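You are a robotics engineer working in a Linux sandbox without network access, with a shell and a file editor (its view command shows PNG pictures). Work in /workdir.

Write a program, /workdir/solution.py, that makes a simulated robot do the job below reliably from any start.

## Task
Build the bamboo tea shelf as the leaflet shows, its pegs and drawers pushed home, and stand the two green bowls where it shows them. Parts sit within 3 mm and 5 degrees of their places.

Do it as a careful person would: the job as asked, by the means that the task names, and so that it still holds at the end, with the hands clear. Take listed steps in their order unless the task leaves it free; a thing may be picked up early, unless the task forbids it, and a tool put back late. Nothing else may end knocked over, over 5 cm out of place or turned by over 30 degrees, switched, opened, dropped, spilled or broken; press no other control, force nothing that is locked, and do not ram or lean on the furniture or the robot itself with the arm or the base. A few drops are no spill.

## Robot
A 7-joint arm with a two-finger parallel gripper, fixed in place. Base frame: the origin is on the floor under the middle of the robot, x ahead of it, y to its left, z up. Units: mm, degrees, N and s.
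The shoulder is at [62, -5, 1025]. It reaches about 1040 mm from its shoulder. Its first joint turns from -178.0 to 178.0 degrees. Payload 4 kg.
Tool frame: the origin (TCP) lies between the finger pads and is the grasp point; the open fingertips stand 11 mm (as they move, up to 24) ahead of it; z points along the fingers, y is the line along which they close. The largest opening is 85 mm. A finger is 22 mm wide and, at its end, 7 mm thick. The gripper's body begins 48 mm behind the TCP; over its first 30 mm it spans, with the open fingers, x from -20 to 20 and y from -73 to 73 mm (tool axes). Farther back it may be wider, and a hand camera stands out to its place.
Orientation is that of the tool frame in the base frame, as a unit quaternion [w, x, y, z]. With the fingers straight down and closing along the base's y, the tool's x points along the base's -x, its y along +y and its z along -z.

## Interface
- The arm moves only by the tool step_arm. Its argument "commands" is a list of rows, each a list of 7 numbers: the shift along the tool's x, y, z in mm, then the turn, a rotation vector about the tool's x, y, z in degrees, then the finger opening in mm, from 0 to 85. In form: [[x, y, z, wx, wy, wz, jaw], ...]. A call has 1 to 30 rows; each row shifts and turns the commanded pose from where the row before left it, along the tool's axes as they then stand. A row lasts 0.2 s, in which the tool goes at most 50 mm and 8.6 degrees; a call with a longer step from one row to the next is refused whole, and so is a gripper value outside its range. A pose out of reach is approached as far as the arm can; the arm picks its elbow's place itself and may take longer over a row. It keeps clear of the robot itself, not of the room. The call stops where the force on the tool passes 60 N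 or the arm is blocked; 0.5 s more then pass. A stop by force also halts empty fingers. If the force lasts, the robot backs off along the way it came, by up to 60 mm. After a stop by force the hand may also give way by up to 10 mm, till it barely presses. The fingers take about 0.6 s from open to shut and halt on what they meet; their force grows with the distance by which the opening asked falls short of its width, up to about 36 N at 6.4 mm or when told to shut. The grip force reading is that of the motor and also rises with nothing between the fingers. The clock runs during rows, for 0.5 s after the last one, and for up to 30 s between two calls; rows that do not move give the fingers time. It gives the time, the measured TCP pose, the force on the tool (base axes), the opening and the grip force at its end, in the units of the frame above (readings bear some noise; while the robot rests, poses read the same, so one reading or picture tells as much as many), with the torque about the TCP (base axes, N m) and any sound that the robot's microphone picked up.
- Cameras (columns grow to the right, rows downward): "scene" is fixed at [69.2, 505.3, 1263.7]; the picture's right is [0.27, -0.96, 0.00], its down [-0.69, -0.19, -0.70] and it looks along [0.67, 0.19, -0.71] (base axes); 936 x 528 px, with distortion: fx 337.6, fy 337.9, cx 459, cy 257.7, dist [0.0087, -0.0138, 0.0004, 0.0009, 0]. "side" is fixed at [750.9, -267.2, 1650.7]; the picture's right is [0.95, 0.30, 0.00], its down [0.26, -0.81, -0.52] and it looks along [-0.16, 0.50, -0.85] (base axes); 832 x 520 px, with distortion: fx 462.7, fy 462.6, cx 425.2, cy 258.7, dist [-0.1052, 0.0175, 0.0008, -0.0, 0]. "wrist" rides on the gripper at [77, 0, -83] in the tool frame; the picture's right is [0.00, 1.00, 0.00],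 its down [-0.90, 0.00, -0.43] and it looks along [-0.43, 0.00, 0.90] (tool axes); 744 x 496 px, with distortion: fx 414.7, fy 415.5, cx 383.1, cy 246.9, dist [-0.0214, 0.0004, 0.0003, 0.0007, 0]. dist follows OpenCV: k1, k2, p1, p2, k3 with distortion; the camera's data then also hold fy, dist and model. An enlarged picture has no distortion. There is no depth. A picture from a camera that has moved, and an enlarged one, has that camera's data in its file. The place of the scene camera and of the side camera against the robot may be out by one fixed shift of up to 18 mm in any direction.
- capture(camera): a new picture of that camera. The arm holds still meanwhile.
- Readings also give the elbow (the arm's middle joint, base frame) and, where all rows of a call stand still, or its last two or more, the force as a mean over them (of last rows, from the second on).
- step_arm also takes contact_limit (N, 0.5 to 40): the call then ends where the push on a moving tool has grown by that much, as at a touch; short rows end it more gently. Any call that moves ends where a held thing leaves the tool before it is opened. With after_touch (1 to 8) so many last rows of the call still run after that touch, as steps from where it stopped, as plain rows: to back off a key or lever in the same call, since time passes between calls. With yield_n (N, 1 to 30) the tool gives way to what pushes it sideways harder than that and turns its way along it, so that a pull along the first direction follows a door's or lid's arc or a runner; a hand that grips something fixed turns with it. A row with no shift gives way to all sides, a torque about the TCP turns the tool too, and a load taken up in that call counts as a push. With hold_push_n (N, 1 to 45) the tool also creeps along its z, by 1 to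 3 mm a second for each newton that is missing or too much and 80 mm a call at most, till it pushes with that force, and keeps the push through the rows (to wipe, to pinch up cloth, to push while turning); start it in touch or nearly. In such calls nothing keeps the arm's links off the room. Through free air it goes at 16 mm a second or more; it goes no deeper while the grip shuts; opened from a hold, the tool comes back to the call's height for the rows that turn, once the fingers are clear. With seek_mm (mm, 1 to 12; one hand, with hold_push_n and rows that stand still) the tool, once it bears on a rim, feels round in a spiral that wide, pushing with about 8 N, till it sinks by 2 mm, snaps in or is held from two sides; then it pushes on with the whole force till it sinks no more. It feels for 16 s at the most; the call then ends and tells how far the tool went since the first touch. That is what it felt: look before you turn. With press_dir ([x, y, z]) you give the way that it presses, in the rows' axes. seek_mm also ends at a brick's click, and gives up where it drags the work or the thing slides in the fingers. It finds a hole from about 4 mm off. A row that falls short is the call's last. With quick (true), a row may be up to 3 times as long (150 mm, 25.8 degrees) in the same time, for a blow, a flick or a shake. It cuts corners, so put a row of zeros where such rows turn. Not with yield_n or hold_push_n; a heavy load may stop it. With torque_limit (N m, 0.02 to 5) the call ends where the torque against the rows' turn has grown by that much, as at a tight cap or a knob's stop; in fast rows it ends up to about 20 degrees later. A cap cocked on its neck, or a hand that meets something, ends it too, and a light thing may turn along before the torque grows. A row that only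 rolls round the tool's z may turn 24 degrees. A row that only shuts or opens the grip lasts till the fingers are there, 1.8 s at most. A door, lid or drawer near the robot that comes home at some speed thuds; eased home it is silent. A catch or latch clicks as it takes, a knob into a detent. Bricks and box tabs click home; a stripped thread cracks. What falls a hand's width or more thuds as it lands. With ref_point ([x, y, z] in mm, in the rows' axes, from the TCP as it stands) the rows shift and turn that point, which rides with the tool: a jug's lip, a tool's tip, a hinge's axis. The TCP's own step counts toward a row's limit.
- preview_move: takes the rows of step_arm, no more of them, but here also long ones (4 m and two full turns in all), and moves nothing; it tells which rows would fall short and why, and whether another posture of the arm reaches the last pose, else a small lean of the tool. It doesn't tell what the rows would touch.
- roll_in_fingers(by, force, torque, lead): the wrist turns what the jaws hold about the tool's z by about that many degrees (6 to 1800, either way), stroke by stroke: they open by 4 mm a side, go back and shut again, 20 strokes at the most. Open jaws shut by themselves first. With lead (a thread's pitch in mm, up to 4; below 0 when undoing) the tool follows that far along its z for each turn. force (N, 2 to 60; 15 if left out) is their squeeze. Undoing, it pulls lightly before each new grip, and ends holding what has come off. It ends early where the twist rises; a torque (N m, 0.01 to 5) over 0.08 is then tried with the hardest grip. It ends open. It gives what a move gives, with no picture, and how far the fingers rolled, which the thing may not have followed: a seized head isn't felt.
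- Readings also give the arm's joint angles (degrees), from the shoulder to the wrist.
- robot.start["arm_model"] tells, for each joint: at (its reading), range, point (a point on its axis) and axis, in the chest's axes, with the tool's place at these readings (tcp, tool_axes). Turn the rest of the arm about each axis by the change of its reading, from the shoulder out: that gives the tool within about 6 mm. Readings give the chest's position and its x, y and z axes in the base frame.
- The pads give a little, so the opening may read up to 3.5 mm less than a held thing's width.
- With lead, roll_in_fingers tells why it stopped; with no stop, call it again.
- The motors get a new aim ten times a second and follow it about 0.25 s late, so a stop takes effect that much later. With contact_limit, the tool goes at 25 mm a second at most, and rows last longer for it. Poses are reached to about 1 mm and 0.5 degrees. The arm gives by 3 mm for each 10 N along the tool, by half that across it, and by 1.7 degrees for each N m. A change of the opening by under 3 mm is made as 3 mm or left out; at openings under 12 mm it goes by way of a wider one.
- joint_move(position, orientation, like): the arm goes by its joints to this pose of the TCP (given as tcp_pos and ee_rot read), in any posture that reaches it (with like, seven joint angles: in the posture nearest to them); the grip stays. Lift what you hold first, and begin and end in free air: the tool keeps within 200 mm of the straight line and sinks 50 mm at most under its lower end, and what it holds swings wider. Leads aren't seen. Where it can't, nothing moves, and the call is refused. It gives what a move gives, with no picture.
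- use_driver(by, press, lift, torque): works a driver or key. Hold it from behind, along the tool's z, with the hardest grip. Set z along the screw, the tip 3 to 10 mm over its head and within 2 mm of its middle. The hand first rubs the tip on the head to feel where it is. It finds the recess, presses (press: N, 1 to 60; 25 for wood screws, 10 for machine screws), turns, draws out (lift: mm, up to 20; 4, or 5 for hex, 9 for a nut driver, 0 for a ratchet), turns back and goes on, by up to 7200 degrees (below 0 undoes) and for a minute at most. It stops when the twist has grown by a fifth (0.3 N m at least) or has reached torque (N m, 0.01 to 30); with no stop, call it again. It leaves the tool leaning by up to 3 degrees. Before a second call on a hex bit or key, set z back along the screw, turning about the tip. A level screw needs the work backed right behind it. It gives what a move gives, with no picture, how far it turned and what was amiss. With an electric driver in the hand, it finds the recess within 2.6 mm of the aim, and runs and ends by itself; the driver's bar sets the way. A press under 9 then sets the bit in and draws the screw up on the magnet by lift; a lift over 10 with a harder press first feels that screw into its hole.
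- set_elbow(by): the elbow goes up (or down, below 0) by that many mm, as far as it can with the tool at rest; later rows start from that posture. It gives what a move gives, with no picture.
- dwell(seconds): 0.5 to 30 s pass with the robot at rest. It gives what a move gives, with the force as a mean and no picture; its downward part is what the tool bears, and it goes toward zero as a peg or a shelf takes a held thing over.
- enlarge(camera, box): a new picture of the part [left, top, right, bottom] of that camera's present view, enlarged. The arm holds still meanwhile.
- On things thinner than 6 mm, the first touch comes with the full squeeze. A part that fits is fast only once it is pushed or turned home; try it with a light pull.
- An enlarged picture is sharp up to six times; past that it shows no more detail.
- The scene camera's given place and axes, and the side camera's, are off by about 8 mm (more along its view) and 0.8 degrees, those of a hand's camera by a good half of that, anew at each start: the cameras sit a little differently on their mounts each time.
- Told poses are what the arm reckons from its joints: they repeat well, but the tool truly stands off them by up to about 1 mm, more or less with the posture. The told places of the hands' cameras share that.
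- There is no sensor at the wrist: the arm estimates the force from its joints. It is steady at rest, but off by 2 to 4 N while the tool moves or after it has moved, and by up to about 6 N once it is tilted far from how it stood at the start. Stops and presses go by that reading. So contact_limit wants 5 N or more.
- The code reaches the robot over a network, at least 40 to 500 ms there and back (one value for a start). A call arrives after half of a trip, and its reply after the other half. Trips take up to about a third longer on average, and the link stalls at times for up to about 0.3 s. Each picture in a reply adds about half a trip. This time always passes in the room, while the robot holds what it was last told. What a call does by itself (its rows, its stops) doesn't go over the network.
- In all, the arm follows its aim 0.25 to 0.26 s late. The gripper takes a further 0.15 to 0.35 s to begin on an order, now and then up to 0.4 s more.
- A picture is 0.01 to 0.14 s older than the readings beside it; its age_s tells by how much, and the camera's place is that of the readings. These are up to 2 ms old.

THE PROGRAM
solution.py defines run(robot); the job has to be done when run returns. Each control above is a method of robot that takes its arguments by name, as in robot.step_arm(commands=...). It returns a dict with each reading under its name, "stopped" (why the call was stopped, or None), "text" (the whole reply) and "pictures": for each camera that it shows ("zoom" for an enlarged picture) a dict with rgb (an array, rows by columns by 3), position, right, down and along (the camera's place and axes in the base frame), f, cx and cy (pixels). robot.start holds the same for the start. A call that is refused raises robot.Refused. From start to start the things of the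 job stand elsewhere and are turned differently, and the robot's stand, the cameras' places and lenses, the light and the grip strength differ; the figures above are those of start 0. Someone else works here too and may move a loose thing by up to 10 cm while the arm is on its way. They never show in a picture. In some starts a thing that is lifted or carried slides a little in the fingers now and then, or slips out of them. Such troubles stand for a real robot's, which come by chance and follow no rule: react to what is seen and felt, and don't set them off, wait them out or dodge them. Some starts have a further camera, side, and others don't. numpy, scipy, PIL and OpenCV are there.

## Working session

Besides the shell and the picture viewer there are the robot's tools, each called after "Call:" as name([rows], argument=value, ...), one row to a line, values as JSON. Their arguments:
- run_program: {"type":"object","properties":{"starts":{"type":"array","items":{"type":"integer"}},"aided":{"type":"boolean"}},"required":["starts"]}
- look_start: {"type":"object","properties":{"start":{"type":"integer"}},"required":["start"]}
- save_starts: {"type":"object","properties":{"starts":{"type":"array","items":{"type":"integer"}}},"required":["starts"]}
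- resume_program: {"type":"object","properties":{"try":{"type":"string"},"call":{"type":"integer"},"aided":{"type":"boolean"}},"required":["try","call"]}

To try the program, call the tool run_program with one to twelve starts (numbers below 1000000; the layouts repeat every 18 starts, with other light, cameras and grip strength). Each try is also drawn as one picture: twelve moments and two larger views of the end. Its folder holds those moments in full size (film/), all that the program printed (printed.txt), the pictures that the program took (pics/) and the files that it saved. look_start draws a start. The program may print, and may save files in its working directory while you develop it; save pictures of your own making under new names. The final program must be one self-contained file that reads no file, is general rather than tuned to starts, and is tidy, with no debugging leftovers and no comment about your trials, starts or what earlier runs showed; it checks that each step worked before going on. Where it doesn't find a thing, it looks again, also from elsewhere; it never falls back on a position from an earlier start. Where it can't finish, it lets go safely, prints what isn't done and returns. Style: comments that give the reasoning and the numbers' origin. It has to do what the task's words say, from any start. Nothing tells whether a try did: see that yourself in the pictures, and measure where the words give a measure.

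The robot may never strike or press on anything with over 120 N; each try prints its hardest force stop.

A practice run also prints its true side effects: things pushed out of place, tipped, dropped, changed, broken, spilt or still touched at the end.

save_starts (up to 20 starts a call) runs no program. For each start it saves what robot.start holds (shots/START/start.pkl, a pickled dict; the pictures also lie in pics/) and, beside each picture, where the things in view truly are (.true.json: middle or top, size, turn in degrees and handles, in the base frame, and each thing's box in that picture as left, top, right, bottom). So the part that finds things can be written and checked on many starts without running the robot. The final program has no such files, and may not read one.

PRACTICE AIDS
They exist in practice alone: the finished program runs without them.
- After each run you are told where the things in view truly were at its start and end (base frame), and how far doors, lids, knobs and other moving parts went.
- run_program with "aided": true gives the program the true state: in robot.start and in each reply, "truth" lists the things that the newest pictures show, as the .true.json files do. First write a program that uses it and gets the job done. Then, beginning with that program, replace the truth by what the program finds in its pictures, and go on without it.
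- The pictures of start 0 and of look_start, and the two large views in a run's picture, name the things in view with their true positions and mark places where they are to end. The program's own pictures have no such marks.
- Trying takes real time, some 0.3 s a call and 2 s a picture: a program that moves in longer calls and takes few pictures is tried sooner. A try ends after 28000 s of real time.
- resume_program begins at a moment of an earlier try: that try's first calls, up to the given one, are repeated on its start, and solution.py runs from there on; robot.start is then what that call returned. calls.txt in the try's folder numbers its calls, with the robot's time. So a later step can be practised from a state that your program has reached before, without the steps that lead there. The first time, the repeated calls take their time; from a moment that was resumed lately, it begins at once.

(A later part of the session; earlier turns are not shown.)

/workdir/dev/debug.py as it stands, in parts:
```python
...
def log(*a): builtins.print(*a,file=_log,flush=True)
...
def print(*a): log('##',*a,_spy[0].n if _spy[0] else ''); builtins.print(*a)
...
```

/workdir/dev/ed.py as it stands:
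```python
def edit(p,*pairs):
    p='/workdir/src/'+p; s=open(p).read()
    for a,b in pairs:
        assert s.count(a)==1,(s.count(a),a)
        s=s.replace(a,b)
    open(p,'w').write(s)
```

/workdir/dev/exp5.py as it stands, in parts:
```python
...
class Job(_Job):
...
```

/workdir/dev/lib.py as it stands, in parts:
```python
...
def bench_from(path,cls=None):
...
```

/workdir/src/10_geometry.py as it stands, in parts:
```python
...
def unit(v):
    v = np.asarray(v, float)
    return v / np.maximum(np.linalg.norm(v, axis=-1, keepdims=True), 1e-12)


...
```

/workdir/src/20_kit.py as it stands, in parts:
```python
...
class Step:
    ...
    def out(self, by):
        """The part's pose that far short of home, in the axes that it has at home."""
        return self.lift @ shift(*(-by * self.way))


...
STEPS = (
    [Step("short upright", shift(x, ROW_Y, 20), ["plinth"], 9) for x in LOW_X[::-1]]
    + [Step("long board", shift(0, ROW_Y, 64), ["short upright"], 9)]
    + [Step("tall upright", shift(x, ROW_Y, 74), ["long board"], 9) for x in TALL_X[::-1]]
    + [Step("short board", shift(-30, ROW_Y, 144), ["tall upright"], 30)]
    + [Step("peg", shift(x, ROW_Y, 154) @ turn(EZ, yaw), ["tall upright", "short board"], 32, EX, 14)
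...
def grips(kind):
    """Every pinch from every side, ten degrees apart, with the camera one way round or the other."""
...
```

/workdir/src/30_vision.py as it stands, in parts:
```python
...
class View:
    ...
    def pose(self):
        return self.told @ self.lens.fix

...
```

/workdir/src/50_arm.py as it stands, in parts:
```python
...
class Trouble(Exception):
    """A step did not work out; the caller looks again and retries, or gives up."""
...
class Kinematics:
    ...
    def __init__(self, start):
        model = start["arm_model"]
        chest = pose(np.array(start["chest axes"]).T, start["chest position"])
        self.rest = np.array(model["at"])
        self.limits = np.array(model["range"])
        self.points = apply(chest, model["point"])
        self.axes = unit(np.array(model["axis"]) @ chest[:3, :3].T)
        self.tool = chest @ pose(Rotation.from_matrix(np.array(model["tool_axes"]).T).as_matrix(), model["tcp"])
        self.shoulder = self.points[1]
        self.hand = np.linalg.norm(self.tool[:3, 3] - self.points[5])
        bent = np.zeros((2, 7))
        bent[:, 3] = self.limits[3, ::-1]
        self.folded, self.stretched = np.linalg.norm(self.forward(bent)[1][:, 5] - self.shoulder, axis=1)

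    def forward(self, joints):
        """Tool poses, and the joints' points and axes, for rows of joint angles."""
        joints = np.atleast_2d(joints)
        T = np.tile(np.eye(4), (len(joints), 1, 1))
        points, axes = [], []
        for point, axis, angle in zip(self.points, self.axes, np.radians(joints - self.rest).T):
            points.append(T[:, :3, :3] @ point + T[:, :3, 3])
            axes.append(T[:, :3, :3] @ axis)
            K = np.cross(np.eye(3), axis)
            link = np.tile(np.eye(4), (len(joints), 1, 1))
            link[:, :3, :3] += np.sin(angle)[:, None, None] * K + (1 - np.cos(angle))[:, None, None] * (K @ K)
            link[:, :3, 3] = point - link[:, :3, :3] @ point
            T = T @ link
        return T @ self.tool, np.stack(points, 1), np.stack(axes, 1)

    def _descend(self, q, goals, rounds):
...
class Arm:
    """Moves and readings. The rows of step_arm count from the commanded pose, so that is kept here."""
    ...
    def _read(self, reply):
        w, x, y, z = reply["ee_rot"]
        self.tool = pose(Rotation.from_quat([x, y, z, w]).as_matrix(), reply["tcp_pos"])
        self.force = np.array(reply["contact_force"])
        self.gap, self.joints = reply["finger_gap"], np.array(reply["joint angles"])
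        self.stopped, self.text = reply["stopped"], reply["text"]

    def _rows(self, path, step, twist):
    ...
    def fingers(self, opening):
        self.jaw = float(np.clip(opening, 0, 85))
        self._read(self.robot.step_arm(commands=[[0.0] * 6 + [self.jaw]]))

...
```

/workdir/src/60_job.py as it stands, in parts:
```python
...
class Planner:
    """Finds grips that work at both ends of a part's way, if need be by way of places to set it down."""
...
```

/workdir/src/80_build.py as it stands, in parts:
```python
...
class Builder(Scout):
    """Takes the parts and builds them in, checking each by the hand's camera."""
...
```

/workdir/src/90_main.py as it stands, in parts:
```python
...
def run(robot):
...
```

```bash
cd /workdir && cat dev/cover.py dev/drops.py dev/lib.py dev/exp5.py dev/build.sh dev/resume.py; cat dev/debug.py
```

```text
"""share of fallen poses for which the planner has a plan"""
exec(open('/workdir/dev/lib.py').read())
import time
D=sys.argv[1]
for k in map(int,sys.argv[2:]):
    B=bench_from(f'/workdir/runs/{D}/state{k}.pkl'); B.outline=bench_from(f'/workdir/runs/{D}/state0.pkl').outline; step=STEPS[k]; goal=B.plinth.pose@step.place
    th=[t for t in B.things if t.kind==step.kind and t.place is None][0]; res=[]; t0=time.time(); bad=[]
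    for i,T in enumerate(pickle.load(open(f'/tmp/drops{k}.pkl','rb'))):
        th.pose=B.plinth.pose@T; m=apply(T,th.shape.middle)
        if m[1]<-200: res.append('F'); continue
        plan,last=Planner(B,th).plan(goal,step.approach)
        res.append('-' if plan is None else 'd' if last else 's')
        if plan is None: bad.append(f'{i}:{np.round(m)} up={np.round(T[2,:3],1)}'.replace('. ',' ').replace('  ',' ').replace('  ',' '))
    print(k,step.kind,''.join(res),round(time.time()-t0),'s',*bad,sep=' | ' if bad else ' ',flush=True)
"""rough rigid-body drops near the shelf; saves resting poses (shelf axes) per step"""
exec(open('/workdir/dev/lib.py').read())
import time
def field(B):
    lo=np.array([-420.,-260,-10]); n=np.array([420,260,110]); G=np.broadcast_to((lo[2]+2*np.arange(n[2])).astype(np.float32),tuple(n)).copy()
    back=inv(B.plinth.pose)
    for t in B.things:
        if t.place is None and t.kind not in FIXTURES: continue
        T=t.place if t.place is not None else back@t.pose
        for piece,pl in zip(t.shape.pieces,t.shape.planes):
            c=apply(T,piece); a=np.int32((c.min(0)-8-lo)/2).clip(0,n); b=np.int32((c.max(0)+10-lo)/2).clip(0,n)
            if (b<=a).any(): continue
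            P=apply(inv(T),lo+2*(np.indices(b-a).reshape(3,-1).T+a)); d=(P@pl[:,:3].T+pl[:,3]).max(1).reshape(b-a)
            s=tuple(slice(i,j) for i,j in zip(a,b)); G[s]=np.minimum(G[s],d)
    return lo,G
def sim(shape,T,v,w,lo,G):
    S=skin(shape.pieces,4); S=S[shape.gap(S)>-0.3]; c=S.mean(0); P=np.vstack([shape.corners,S[spaced(S,260)]])-c
    Q=(S-c)*0.9; I=np.eye(3)*np.mean(np.sum(Q*Q,1))-Q.T@Q/len(Q); Ii=np.linalg.inv(I)
    R=T[:3,:3].copy(); x=apply(T,c); dt=4e-4; f=lambda p: ndimage.map_coordinates(G,((p-lo)/2).T,order=1,mode='nearest'); calm=0
    for i in range(5000):
        r=P@R.T; d=f(x+r); k=np.flatnonzero(d<0); F=np.array([0,0,-9810.]); M=np.zeros(3)
        if len(k):
            r,d=r[k],d[k]; g=f(((x+r)[:,None]+0.3*np.eye(3)).reshape(-1,3)).reshape(-1,3)-d[:,None]; n=unit(g)
            u=v+np.cross(w,r); un=np.sum(u*n,1); ut=u-un[:,None]*n
            N=np.maximum(-1.5e5*d-250*un,0)/max(len(k),2)
            Fk=n*N[:,None]-unit(ut)*np.minimum(0.55*N,500*np.linalg.norm(ut,axis=1)/len(k))[:,None]
            F=F+Fk.sum(0); M=np.cross(r,Fk).sum(0)
        v=v+dt*F; w=(w+dt*(R@Ii@R.T@M))*(1-dt*1.5); x=x+dt*v; R=Rotation.from_rotvec(w*dt).as_matrix()@R
        calm=calm+1 if len(k) and np.linalg.norm(v)<14 and np.linalg.norm(w)<0.4 else 0
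        if calm>200: break
    return pose(R,x-R@c)
if __name__=='__main__':
    D=sys.argv[1]; rng=np.random.default_rng(len(sys.argv)); 
    for k in map(int,sys.argv[2:]):
        B=bench_from(f'/workdir/runs/{D}/state{k}.pkl'); lo,G=field(B); step=STEPS[k]; sh=SHAPES[step.kind]; out=[]; t0=time.time()
        top=max(apply(t.place,t.shape.corners)[:,2].max() for t in B.built()); side=1 if step.kind in('drawer','long board','short board') else -1
        while len(out)<30:
            x=rng.uniform(*sorted((side*230,step.place[0,3]-side*10))); y=rng.uniform(-70,50)-40*(step.kind=='drawer')
            T=turn(EZ,rng.uniform(-90,90))@turn(EX,rng.normal(0,5)); T=shift(x,y,max(top+rng.uniform(25,50),70)-apply(T,sh.corners)[:,2].min())@T
            out.append(sim(sh,T,np.array([-side*rng.uniform(0,200),rng.normal(0,50),0]),rng.normal(0,2,3),lo,G))
        pickle.dump(out,open(f'/tmp/drops{k}.pkl','wb')); print(k,step.kind,round(time.time()-t0),flush=True)
import glob,pickle,sys
for f in sorted(glob.glob('/workdir/src/*.py')): exec(compile(open(f).read(),f,'exec'),globals())
def q2T(q,p): return pose(Rotation.from_quat([q[1],q[2],q[3],q[0]]).as_matrix(),p)
def loadv(path,lens,gap=85):
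    pic,tr,p,q=pickle.load(open(path+'.pkl','rb'))
    return View(pic,lens,q2T(q,p),gap)
def overlay(view,items,scale=1,others=(),res=False):
    im=cv2.resize(view.rgb,None,fx=scale,fy=scale,interpolation=cv2.INTER_CUBIC)
    for k,(sh,T) in enumerate(items):
        e=Edges(view,sh,T,list(others)+[(s,t,0.0) for j,(s,t) in enumerate(items) if j!=k],4)
        if not e.count: continue
        for a,w in zip(e.at,e.weight):
            c=((a+0.5)*scale-0.5)*16
            cv2.circle(im,(int(c[0]),int(c[1])),14,(255,0,0) if w>0.5 else (0,120,255),-1,cv2.LINE_AA,4)
    return im
def save(path,ims,cols=2):
    h=max(i.shape[0] for i in ims);w=max(i.shape[1] for i in ims)
    M=np.zeros((h*((len(ims)+cols-1)//cols),w*cols,3),np.uint8)
    for k,i in enumerate(ims): M[k//cols*h:k//cols*h+i.shape[0],k%cols*w:k%cols*w+i.shape[1]]=i
    cv2.imwrite(path,M[:,:,::-1])
np.set_printoptions(precision=2,suppress=True,linewidth=160)
import json
def loadp(path,lens,gap=None):
    d=json.load(open(path+'.json')); d['rgb']=cv2.imread(path+'.png')[:,:,::-1]
    v=View(d,lens,gap=gap)
    if 'wrist' in path or 'zoom' in path: v.tool=v.told@inv(CAMERA_IN_TOOL)
    return v
def rectify(v,T,u0,u1,w0,w1,s=8,grid=5):
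    """plane z=0 of T, x right, y up"""
    U,W=np.meshgrid(np.arange(u0,u1,1/s),np.arange(w1,w0,-1/s))
    P=apply(T,np.c_[U.ravel(),W.ravel(),np.zeros(U.size)])
    im=v.sample(v.rgb,v.project(P).reshape(U.shape+(2,))).copy()
    for u in range(int(np.ceil(u0/grid))*grid,int(u1),grid):
        for w in range(int(np.ceil(w0/grid))*grid,int(w1),grid):
            c=(int((u-u0)*s),int((w1-w)*s)); cv2.circle(im,c,1,(255,0,0) if (u%10==0 and w%10==0) else (0,0,255),-1)
    for w in range(int(np.ceil(w0/10))*10,int(w1),10): cv2.putText(im,str(w),(0,int((w1-w)*s)+4),0,0.45,(255,255,255))
    return im
import os
KIND={'shelf plinth':'plinth','short upright':'short upright','tall upright':'tall upright','long shelf board':'long board','short shelf board':'short board','locking peg':'peg','small tea drawer':'drawer','celadon tea bowl':'bowl'}
def survey(s,run='012',fixed=True):
    D=f'/workdir/runs/{run}_start{s}/'
    fix,P,truth=pickle.load(open(D+'state.pkl','rb')); L=Lens()
    if fixed: L.fix=fix
    W=sorted(f[:-4] for f in os.listdir(D+'pics') if f.endswith('wrist.png'))
    return [loadp(D+'pics/'+w,L,85) for w in W],P,truth
def true_things(truth):
    return [(KIND[t['name']],shift(*t['centre'])@turn(EZ,t['yaw'])@shift(*-SHAPES[KIND[t['name']]].middle),t['tilt']) for t in truth if t['name'] in KIND]
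STARTS=[0,2,4,6,7,8,13,16,17]
def pics_by_call(D):
    """call number -> picture path, for the calls that this run made itself"""
    W=sorted((f[:-4] for f in os.listdir(D+'pics') if f.endswith(('wrist.png','zoom.png'))),key=lambda f:int(f.split('_')[0]))
    calls=[int(l.split()[0]) for l in open(D+'moves.txt') if l[0]!=' ' and l.split()[1] in('capture','enlarge')]
    return dict(zip(calls[::-1],[D+'pics/'+w for w in W[::-1]]))
class Dummy: pass
def bench_from(path,cls=None):
    d=pickle.load(open(path,'rb')); B=object.__new__(cls or Job); B.arm=Dummy(); B.arm.lens=Lens(); B.arm.kinematics=object.__new__(Kinematics); B.arm.kinematics.__dict__.update(d['kin'])
    B.arm.lens.fix,B.arm.lens.cast,B.table,B.arm.aim,B.arm.jaw,B.arm.gap=d['fix'],d['cast'],d['table'],d['aim'],d['jaw'],85
    B.things=[];B.sway=d.get('sway',0);B.lying=None;B.held=None;B.failed=[];B.done=[]
    for kind,T,place,lost in d['things']:
        t=Thing(kind,pose(Rotation.from_matrix(T[:3,:3]).as_matrix(),T[:3,3])); t.lost=lost
        if place is not None: t.place=SAME if kind=='plinth' else next(s.place for s in STEPS if s.kind==kind and np.allclose(s.place,place))
        B.things.append(t)
    B.outline=d['outline'] if d.get('outline') is not None else ConvexHull(np.vstack([apply(t.pose,t.shape.corners) for t in B.things])[:,:2]).equations
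    B.plinth=B.things[0]; return B

_run=run; _Job=Job; _t0=_time.time()
def load_job(robot,path):
    global Builder
    keep=Builder; Builder=_Job
    B=load_state(robot,path); Builder=keep
    B.done=[s for s in STEPS if B.part_at(s)]
    return B
class Job(_Job):
    def __new__(cls,robot): return object.__new__(cls)
    def __init__(self,robot):
        if RESUME: self.__dict__.update(load_job(robot,f'/workdir/runs/{RESUME[0]}/state{RESUME[1]}.pkl').__dict__); robot.n=RESUME[2]
        else: super().__init__(robot)
    def survey(self):
        if RESUME: return
        _quiet[0]=True; super().survey(); _quiet[0]=False
        log('survey',self.arm.robot.n,'MB',_mem(),round(_time.time()-_t0),difference(SAME,self.arm.lens.fix),[t.kind for t in self.things if t.lost or t.kind in FIXTURES])
    def do(self,step):
        k=STEPS.index(step); log('STEP',k,step.kind,self.arm.robot.n,'t',round(_time.time()-_t0))
        if not self.held and not os.path.exists(f'state{k}.pkl'): save_state(self,k)
        super().do(step)
    def pick(self,thing,plan):
        g=plan.grip; log('  PICK',thing.kind,np.round(thing.middle),'cost',round(plan.cost,1),'grip',np.round(g.tool[:3,3]),g.width,np.round(g.tool[:3,0],1),'lean',round(180-lean(plan.start@g.tool)),round(180-lean(plan.goal@g.tool)),self.arm.robot.n)
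        return super().pick(thing,plan)
    def inspect(self):
        log('INSPECT',self.arm.robot.n); save_state(self,f'_i{self.arm.robot.n}'); super().inspect(); log('  after inspect: done',[STEPS.index(s) for s in self.done],'lost',[t.kind for t in self.things if t.lost])
    def put_away(self):
        log('PUT AWAY',self.arm.robot.n); super().put_away()
    def search_round(self,point,leads):
        l=[t for t in self.things if t.lost]; super().search_round(point,leads)
        log('  SEARCH',self.arm.robot.n,[(t.kind,round(leads.get(t,(0,0))[1],2),None if t.lost else (np.round(t.middle),round(lean(t.pose)))) for t in l])
def run(robot):
    try: _run(Spy(robot))
    except Exception:
        import traceback; log(traceback.format_exc()); raise
if RESUME and len(RESUME)>3:
    _do=Job.do
    def _do2(self,step):
        if STEPS.index(step)>RESUME[3]: raise SystemExit
        _do(self,step)
    Job.do=_do2
    _r2=run
    def run(robot):
        try: _r2(robot)
        except SystemExit: pass
#!/bin/bash
cd /workdir; cat src/*.py "$@" > solution.py; python3 -m py_compile solution.py && echo built; date
RESUME=None

import pickle, os, time as _time, builtins
_log=open('log.txt','w')
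def log(*a): builtins.print(*a,file=_log,flush=True)
_spy=[None]
def print(*a): log('##',*a,_spy[0].n if _spy[0] else ''); builtins.print(*a)
BUDGET=1300; _fit=fit; _count=[0]; _quiet=[False]
def _overlay(view,shape,T,others):
    im=view.rgb.copy(); e=Edges(view,shape,T,list(others),3)
    if e.count:
        for a,w in zip(e.at,e.weight): cv2.circle(im,(int(a[0]*16),int(a[1]*16)),10,(255,0,0) if w>0.5 else (0,120,255),-1,cv2.LINE_AA,4)
    return im
def fit(shape,start,views,spread,others=(),reach=6.0,lens=None,**kw):
    import sys
    T,s,n=_fit(shape,start,views,spread,others,reach,lens,**kw)
    f=sys._getframe(1); who=f.f_code.co_name
    if who=='fit_built': who=f.f_back.f_code.co_name
    if who=='fitted' and f.f_code.co_name=='fit_built':
        if f.f_locals['sway']!=f.f_locals['self'].sway: return T,s,n
        who='frame'
    if f.f_code.co_name=='fit_built' and f.f_back.f_code.co_name in ('<listcomp>','entered') and f.f_locals['reach']==1.5: return T,s,n
    if who=='<listcomp>': who=f.f_back.f_code.co_name
    if views and who not in ('find',) and f.f_back.f_code.co_name not in ('find','<listcomp>'):
        name=next((k for k,v in SHAPES.items() if v is shape),'').replace(' ','_')
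        _count[0]+=1
        log(f'   fit{_count[0]:03d} {who} {name} at {np.round(T[:3,3],1)} moved {np.round(difference(start,T),1)} share {s:.2f} n {n} pic {getattr(views[-1],"call",0)}')
        if not _quiet[0]:
            os.makedirs('fits',exist_ok=True)
            cv2.imwrite(f'fits/{_count[0]:03d}.jpg',_overlay(views[-1],shape,T,others)[:,:,::-1],[1,85])
    return T,s,n
class Spy:
    def __init__(s,r): _spy[0]=s; s._r=r; s.start=r.start; s.Refused=r.Refused; s.n=0; s.log=open('moves.txt','w'); s.truths=open('truths.pkl','wb')
    def __getattr__(s,k):
        f=getattr(s._r,k)
        def g(**kw):
            s.n+=1
            if s.n>BUDGET or _time.time()-_t0>4000: raise SystemError('budget')
            try: r=f(**kw)
            except s.Refused as e:
                log(f'   [{s.n}] REFUSED',k,e); raise
            extra=[l for l in r['text'].split('\n') if not l.startswith(('time_s','tcp_pos','ee_rot','contact_force','wrist_torque','finger_gap','gripper_force','joint angles','elbow','chest','joints allow','taken','every row','stopped in row','mean force')) and 'times; it has' not in l]
            if extra: log(f'   [{s.n}] {k}:',extra)
            if r.get('stopped'): log(f'   [{s.n}] STOP',r['stopped'] if 'as much as was asked' not in r['stopped'] else 'touch')
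            s.log.write(f"{s.n} {k} rows={len(kw.get('commands',[]))} { {a:b for a,b in kw.items() if a in ('contact_limit','hold_push_n','seek_mm')} } t={r.get('time_s')} p={r.get('tcp_pos')} q={r.get('ee_rot')} F={r.get('contact_force')} M={r.get('wrist_torque')} gap={r.get('finger_gap')} gf={r.get('gripper_force')} j={r.get('joint angles')} {'STOP' if r.get('stopped') else ''}\n"); s.log.flush()
            if 'truth' in r and k=='capture': s.truth=r['truth']; pickle.dump((s.n,r['truth']),s.truths); s.truths.flush()
            return r
        return g
_move=Arm.move
def _move2(self,*a,**k):
    r=_move(self,*a,**k); self.robot.log.write(f"   off {np.round(self.tool[:3,3]-self.aim[:3,3],1)} {np.round(rotvec(self.tool@inv(self.aim)),1)} {r}\n"); return r
Arm.move=_move2
_look=Arm.look
def _look2(self,box=None):
    v=_look(self,box); v.call=self.robot.n; return v
Arm.look=_look2
_wl=Builder.against_home
def _wl2(self,step):
    r=_wl(self,step); log('   way_left',np.round(difference(SAME,r),1),'F',self.arm.force); return r
Builder.against_home=_wl2
np.set_printoptions(precision=2,suppress=True,linewidth=200)
_mv=Scout.move_shelf
def _mv2(self,T,sway):
    if sway!=self.sway: log('   SWAY',sway,self.arm.robot.n)
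    _mv(self,T,sway)
Scout.move_shelf=_mv2
_en=Builder.entered
def _en2(self,step):
    q=_quiet[0]; r=_en(self,step); log('   ENTERED',round(r,1),'nominal',np.round(difference(self.plinth.pose@step.place,self.arm.tool@self.in_hand)+(32,0,0,0,0,0),1),'F',self.arm.force,self.arm.robot.n); return r
Builder.entered=_en2
_ms=Builder.way_left
def _ms2(self,thing,step,views):
    r=_ms(self,thing,step,views); log('   MEASURE',thing.kind,None if r is None else np.round(difference(self.plinth.pose@step.place,thing.pose),1)); return r
Builder.way_left=_ms2


def save_state(B,k):
    pickle.dump(dict(kin={k:v for k,v in B.arm.kinematics.__dict__.items()},outline=B.outline,sway=B.sway,fix=B.arm.lens.fix,cast=B.arm.lens.cast,table=B.table,aim=B.arm.aim,jaw=B.arm.jaw,things=[(t.kind,t.pose,t.place,t.lost) for t in B.things]),open(f'state{k}.pkl','wb'))
def load_state(robot,path):
    d=pickle.load(open(path,'rb'))
    if not isinstance(d,dict):
        st=pickle.load(open('/workdir/shots/0/start.pkl','rb'))
        d=dict(kin=Kinematics(st).__dict__,fix=d[0],cast=d[1],table=d[2],aim=d[3],jaw=d[4],things=[t+(False,) for t in d[5]])
    init=Kinematics.__init__; Kinematics.__init__=lambda s,_: s.__dict__.update(d['kin'])
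    B=Builder(robot); Kinematics.__init__=init
    B.arm.lens.fix,B.arm.lens.cast,B.table,B.arm.aim,B.arm.jaw=d['fix'],d['cast'],d['table'],d['aim'],d['jaw']
    for kind,T,place,lost in d['things']:
        t=Thing(kind,T); t.lost=lost
        if place is not None: t.place=SAME if kind=='plinth' else next(s.place for s in STEPS if s.kind==kind and np.allclose(s.place,place))
        B.things.append(t)
    B.plinth=B.things[0]
    B.outline=d['outline'] if d.get('outline') is not None else ConvexHull(np.vstack([apply(t.pose,t.shape.corners) for t in B.things])[:,:2]).equations
    return B

def _mem():
    import resource; return resource.getrusage(resource.RUSAGE_SELF).ru_maxrss//1024
_st=Builder.standing
def _st2(self,close,base):
    a=np.round(difference(base,close.tool@self.in_hand),1); _st(self,close,base); log('   STANDING',self.held.kind,a,np.round(difference(base,close.tool@self.in_hand),1),self.arm.robot.n)
Builder.standing=_st2
_fh=Builder.follow_held
def _fh2(self,view):
    r=_fh(self,view); d=difference(self.in_hand,r[1])
    if np.linalg.norm(d[:3])>3 or np.linalg.norm(d[3:])>5 or r[0]<0.75: log('   FOLLOW',self.held.kind,round(r[0],2),np.round(d,1),self.arm.robot.n)
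    return r
Builder.follow_held=_fh2

_ci=Builder.carry_inward
def _ci2(self):
    a=self.arm.aim[:3,3].copy(); m=lambda: round(self.edge_risk(apply(self.arm.aim@self.in_hand,self.held.shape.middle)),2); r=m(); _ci(self); log('   INWARD',self.held.kind,np.round(self.arm.aim[:3,3]-a),r,'->',m())
Builder.carry_inward=_ci2
```

```bash
cd /workdir && cat > dev/t_plan3.py <<'E'
exec(open('/workdir/dev/lib.py').read())
import time
for D in sys.argv[1:]:
  for k in (0,3,4,6,7,8,9,10,11,12):
    B=bench_from(f'/workdir/runs/{D}/state{k}.pkl'); step=STEPS[k]; goal=B.plinth.pose@step.place
    t0=time.time(); out=[]
    for th in [t for t in B.things if t.kind==step.kind and t.place is None]:
        plan,last=Planner(B,th).plan(goal,step.approach)
        out.append(None if plan is None else (round(plan.cost,1),last,np.round(plan.grip.tool[:3,3]).tolist(),plan.grip.width))
    print(D,k,step.kind,len(grips(step.kind)),round(time.time()-t0,1),'s',min(out),flush=True)
E
timeout 500 python3 dev/t_plan3.py 029_start34 029_start30; grep PICK runs/029_start34/log.txt | cut -c1-120
```

```text
029_start34 0 short upright 2016 0.5 s (np.float64(-0.3), True, [-0.0, 0.0, 39.0], 56)
029_start34 3 long board 7488 1.2 s (np.float64(0.2), True, [0.0, 0.0, -10.0], 56)
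029_start34 4 tall upright 3600 0.4 s (np.float64(-0.3), True, [-0.0, 0.0, 65.0], 56)
029_start34 6 short board 3024 0.3 s (np.float64(-0.3), True, [0.0, 0.0, -6.0], 56)
029_start34 7 peg 3024 1.5 s (np.float64(-0.2), True, [-12.0, 0.0, 28.0], 16)
029_start34 8 peg 3024 0.7 s (np.float64(2.9), False, [-12.0, 0.0, 36.0], 16)
029_start34 9 drawer 4608 46.0 s (np.float64(6.5), True, [0.0, -42.0, 38.0], 14)
029_start34 10 drawer 4608 0.2 s (np.float64(0.4), True, [50.0, -9.0, 48.0], 3.5)
029_start34 11 bowl 1152 0.7 s (np.float64(-0.3), True, [-0.0, 0.0, 39.0], 49.5)
029_start34 12 bowl 1152 0.2 s (np.float64(-0.0), True, [3.0, 0.0, 38.0], 49.5)
029_start30 0 short upright 2016 0.5 s (np.float64(-0.3), True, [-0.0, 0.0, 39.0], 56)
029_start30 3 long board 7488 0.7 s (np.float64(0.2), True, [0.0, 0.0, -10.0], 56)
029_start30 4 tall upright 3600 0.3 s (np.float64(-0.3), True, [-0.0, 0.0, 65.0], 56)
029_start30 6 short board 3024 0.1 s (np.float64(-0.3), True, [0.0, 0.0, -6.0], 56)
029_start30 7 peg 3024 0.2 s (np.float64(0.1), True, [-12.0, 0.0, 28.0], 16)
029_start30 8 peg 3024 0.1 s (np.float64(0.5), True, [-15.0, 0.0, 28.0], 16)
029_start30 9 drawer 4608 10.8 s (np.float64(6.9), False, [-50.0, -2.0, 52.0], 3.5)
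029_start30 10 drawer 4608 1.8 s (np.float64(3.1), False, [50.0, 1.0, 50.0], 3.5)
029_start30 11 bowl 1152 0.5 s (np.float64(-0.3), True, [-0.0, 0.0, 39.0], 49.5)
029_start30 12 bowl 1152 0.2 s (np.float64(-0.3), True, [-0.0, 0.0, 39.0], 49.5)
  PICK short upright [439. 224. 770.] cost -0.3 grip [-0.  0. 39.] 56 [-1.  0. -0.] lean 0 0 67
  PICK short upright [438. 270. 769.] cost -0.3 grip [-0.  0. 39.] 56 [-1.  0. -0.] lean 0 0 98
  PICK short upright [439. 178. 771.] cost -0.3 grip [-0.  0. 39.] 56 [-1.  0. -0.] lean 0 0 131
  PICK long board [ 439. -260.  752.] cost 0.2 grip [  0.   0. -10.] 56 [1. 0. 0.] lean 0 0 169
  PICK tall upright [439. 317. 794.] cost -0.3 grip [-0.  0. 65.] 56 [-1.  0. -0.] lean 0 0 199
  PICK tall upright [438. 362. 793.] cost -0.3 grip [-0.  0. 65.] 56 [-1.  0. -0.] lean 0 0 231
  PICK short board [ 391. -347.  752.] cost -0.3 grip [ 0.  0. -6.] 56 [1. 0. 0.] lean 0 0 262
  PICK peg [288. 323. 747.] cost -0.2 grip [-12.   0.  28.] 16 [ 1. -0.  0.] lean 1 0 293
  PICK peg [289. 110. 738.] cost 2.9 grip [-12.   0.  36.] 16 [-1.   0.  -0.2] lean 10 10 369
  PICK peg [523. 205. 745.] cost 0.0 grip [-12.   0.  28.] 16 [ 1. -0.  0.] lean 3 0 392
  PICK drawer [ 393. -477.  758.] cost 6.5 grip [  0. -42.  38.] 14 [ 0. -1.  0.] lean 1 0 467
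  PICK drawer [ 566. -370.  757.] cost 0.4 grip [50. -9. 48.] 3.5 [ 0.  1. -0.] lean 1 0 518
  PICK bowl [635. 182. 747.] cost -0.3 grip [-0.  0. 39.] 49.5 [-1.  0. -0.] lean 0 0 569
  PICK bowl [583. 307. 751.] cost -0.0 grip [ 3.  0. 38.] 49.5 [-0.9  0.   0.3] lean 6 20 614
```

```bash
cd /workdir && cat > /tmp/prof.py <<'E'
exec(open('/workdir/dev/lib.py').read())
import cProfile,pstats
B=bench_from(f'/workdir/runs/029_start34/state9.pkl'); step=STEPS[9]; goal=B.plinth.pose@step.place
def f():
    for th in [t for t in B.things if t.kind==step.kind and t.place is None]:
        plan,last=Planner(B,th).plan(goal,step.approach); print(plan.cost,last)
cProfile.run('f()','/tmp/prof.out'); pstats.Stats('/tmp/prof.out').sort_stats('cumtime').print_stats(18)
E
timeout 500 python3 /tmp/prof.py | cut -c1-150
```

```text
6.469312230407537 True
7.168523160676795 False
Mon Dec 28 01:38:49 2026    /tmp/prof.out

         59879963 function calls (59877657 primitive calls) in 65.474 seconds

   Ordered by: cumulative time
   List reduced from 213 to 18 due to restriction <18>

   ncalls  tottime  percall  cumtime  percall filename:lineno(function)
        1    0.000    0.000   65.474   65.474 {built-in method builtins.exec}
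        1    0.000    0.000   65.474   65.474 <string>:1(<module>)
        1    0.000    0.000   65.474   65.474 /tmp/prof.py:4(f)
        2    0.000    0.000   65.474   32.737 /workdir/src/60_job.py:241(plan)
      6/4    0.001    0.000   65.474   16.369 /workdir/src/60_job.py:231(_via)
       12    0.141    0.012   65.356    5.446 /workdir/src/60_job.py:192(_direct)
        4    0.000    0.000   58.549   14.637 {built-in method builtins.next}
     2736    0.117    0.000   53.368    0.020 /workdir/src/60_job.py:183(_exact)
     2736    0.052    0.000   51.229    0.019 /workdir/src/60_job.py:88(tight)
     1766    4.291    0.002   42.454    0.024 /workdir/src/50_arm.py:49(_descend)
    54746    9.083    0.000   30.077    0.001 /workdir/src/50_arm.py:34(forward)
      883    0.098    0.000   29.421    0.033 /workdir/src/50_arm.py:98(solve)
      883    0.010    0.000   14.486    0.016 /workdir/src/50_arm.py:113(follow)
   460354   12.134    0.000   12.134    0.000 {method 'reduce' of 'numpy.ufunc' objects}
    10182    2.179    0.000    8.124    0.001 /workdir/src/10_geometry.py:202(gap)
```

```bash
cd /workdir && cat dev/ed.py && python3 - <<'E'
exec(open('/workdir/dev/ed.py').read())
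edit('50_arm.py',
('''        self.axes = unit(np.array(model["axis"]) @ chest[:3, :3].T)
''','''        self.axes = unit(np.array(model["axis"]) @ chest[:3, :3].T)
        self.spins = np.cross(np.eye(3), self.axes[:, None])
'''),
('''        joints = np.atleast_2d(joints)
        T = np.tile(np.eye(4), (len(joints), 1, 1))
        points, axes = [], []
        for point, axis, angle in zip(self.points, self.axes, np.radians(joints - self.rest).T):
            points.append(T[:, :3, :3] @ point + T[:, :3, 3])
            axes.append(T[:, :3, :3] @ axis)
            K = np.cross(np.eye(3), axis)
            link = np.tile(np.eye(4), (len(joints), 1, 1))
            link[:, :3, :3] += np.sin(angle)[:, None, None] * K + (1 - np.cos(angle))[:, None, None] * (K @ K)
            link[:, :3, 3] = point - link[:, :3, :3] @ point
            T = T @ link
        return T @ self.tool, np.stack(points, 1), np.stack(axes, 1)
''','''        angles = np.radians(np.atleast_2d(joints) - self.rest)[..., None, None]
        turns = np.sin(angles) * self.spins + (1 - np.cos(angles)) * (self.spins @ self.spins)
        T = np.tile(np.eye(4), (len(angles), 7, 1, 1))
        T[..., :3, :3] += turns
        T[..., :3, 3:] = -turns @ self.points[..., None]
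        for i in range(1, 7):
            T[:, i] = T[:, i - 1] @ T[:, i]
        points, axes = ((T[..., :3, :3] @ v[..., None])[..., 0] for v in (self.points, self.axes))
        return T[:, 6] @ self.tool, points + T[..., :3, 3], axes
'''))
s=open('dev/lib.py').read()
s=s.replace("B.arm.kinematics.__dict__.update(d['kin'])\n","B.arm.kinematics.__dict__.update(d['kin']); B.arm.kinematics.spins=np.cross(np.eye(3),B.arm.kinematics.axes[:,None])\n")
open('dev/lib.py','w').write(s)
s=open('dev/debug.py').read()
s=s.replace("lambda s,_: s.__dict__.update(d['kin'])","lambda s,_: s.__dict__.update(d['kin'],spins=np.cross(np.eye(3),d['kin']['axes'][:,None]))")
s=s.replace("_time.time()-_t0>4000","_time.time()-_t0>LIMIT").replace("BUDGET=1300;","BUDGET=1300; LIMIT=4000;")
open('dev/debug.py','w').write(s)
E
timeout 500 python3 dev/t_plan3.py 029_start34; grep -h -B3 "left the fingers" runs/02[5-9]*/log.txt | grep -v fit | cut -c1-140 | tail -40
```

```text
def edit(p,*pairs):
    p='/workdir/src/'+p; s=open(p).read()
    for a,b in pairs:
        assert s.count(a)==1,(s.count(a),a)
        s=s.replace(a,b)
    open(p,'w').write(s)
029_start34 0 short upright 2016 0.4 s (np.float64(-0.3), True, [-0.0, 0.0, 39.0], 56)
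029_start34 3 long board 7488 0.9 s (np.float64(0.2), True, [0.0, 0.0, -10.0], 56)
029_start34 4 tall upright 3600 0.4 s (np.float64(-0.3), True, [-0.0, 0.0, 65.0], 56)
029_start34 6 short board 3024 0.2 s (np.float64(-0.3), True, [0.0, 0.0, -6.0], 56)
029_start34 7 peg 3024 0.8 s (np.float64(-0.2), True, [-12.0, 0.0, 28.0], 16)
029_start34 8 peg 3024 0.7 s (np.float64(2.9), False, [-12.0, 0.0, 36.0], 16)
029_start34 9 drawer 4608 28.5 s (np.float64(6.5), True, [0.0, -42.0, 38.0], 14)
029_start34 10 drawer 4608 0.1 s (np.float64(0.4), True, [50.0, -9.0, 48.0], 3.5)
029_start34 11 bowl 1152 0.5 s (np.float64(-0.3), True, [-0.0, 0.0, 39.0], 49.5)
029_start34 12 bowl 1152 0.1 s (np.float64(-0.0), True, [3.0, 0.0, 38.0], 49.5)
   [94] STOP stopped in row 3: the held thing left the tool; the commanded pose is now the measured one
## Trouble: the part left the fingers. 94
--
   [232] step_arm: ['heard: thud']
   [232] STOP stopped in row 11: the held thing left the tool; the commanded pose is now the measured one
## Trouble: the part left the fingers. 232
--
   [397] STOP stopped in row 19: the held thing left the tool; the commanded pose is now the measured one
## Trouble: the part left the fingers. 397
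--
   [164] STOP stopped in row 3: the held thing left the tool; the commanded pose is now the measured one
## Trouble: the part left the fingers. 164
--
   [373] step_arm: ['heard: thud']
   [373] STOP stopped in row 15: the held thing left the tool; the commanded pose is now the measured one
## Trouble: the part left the fingers. 373
--
   [466] STOP stopped in row 8: the held thing left the tool; the commanded pose is now the measured one
## Trouble: the part left the fingers. 466
--
   [497] STOP stopped in row 1: the held thing left the tool; the commanded pose is now the measured one
## Trouble: the part left the fingers. 497
--
   INWARD short upright [ 43. -25.  35.] 0.13 -> 0.0
   [173] step_arm: ['heard: thud']
   [173] STOP stopped in row 29: the held thing left the tool; the commanded pose is now the measured one
## Trouble: the part left the fingers. 173
```

```bash
cd /workdir && cat > dev/exp6.py <<'E'

# practice only: lets go of parts on their way, to exercise the recovery
BUDGET=2600; LIMIT=9000
import zlib
_drop=[None]; _plan={}
_init=Job.__init__
def _init2(self,robot):
    _init(self,robot)
    rng=np.random.default_rng(zlib.crc32(robot.start['pictures']['wrist']['rgb'].tobytes()))
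    for k in rng.choice(DROP_STEPS,N_DROPS,replace=False): _plan[int(k)]=rng.uniform(*DROP_RANGE)
    log('DROPS',{k:round(v,2) for k,v in sorted(_plan.items())})
Job.__init__=_init2
_place=Builder.place
def _place2(self,step):
    _drop[0]=_plan.pop(STEPS.index(step),None); _place(self,step)
Builder.place=_place2
_mv3=Arm.move
def _move3(self,*path,**k):
    if _drop[0] is not None and k.get('step')==40 and k.get('twist')==8:
        rows=self._rows(path,40,8); n=len(rows); i=int(_drop[0]*n); _drop[0]=None
        rows=(rows+[[0.0]*7]*3)[:i+3]
        for j in range(i,len(rows)): rows[j]=rows[j][:6]+[float(min(85,self.gap+15))]
        for first in range(0,len(rows),30): self._read(self.robot.step_arm(commands=rows[first:first+30]))
        self.fingers(0); self.aim,self.trust=self.tool.copy(),1
        log('DROP row',i,'of',n,np.round(self.tool[:3,3]),self.robot.n)
        raise Trouble('the part left the fingers')
    return _mv3(self,*path,**k)
Arm.move=_move3
E
cat > dev/resume.py <<'E'
RESUME=None
DROP_STEPS,N_DROPS,DROP_RANGE=range(13),4,(0.15,0.9)
E
dev/build.sh dev/debug.py dev/resume.py dev/exp5.py dev/exp6.py; cp -r src /tmp/src_030
```

```text
built
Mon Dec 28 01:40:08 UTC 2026
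```

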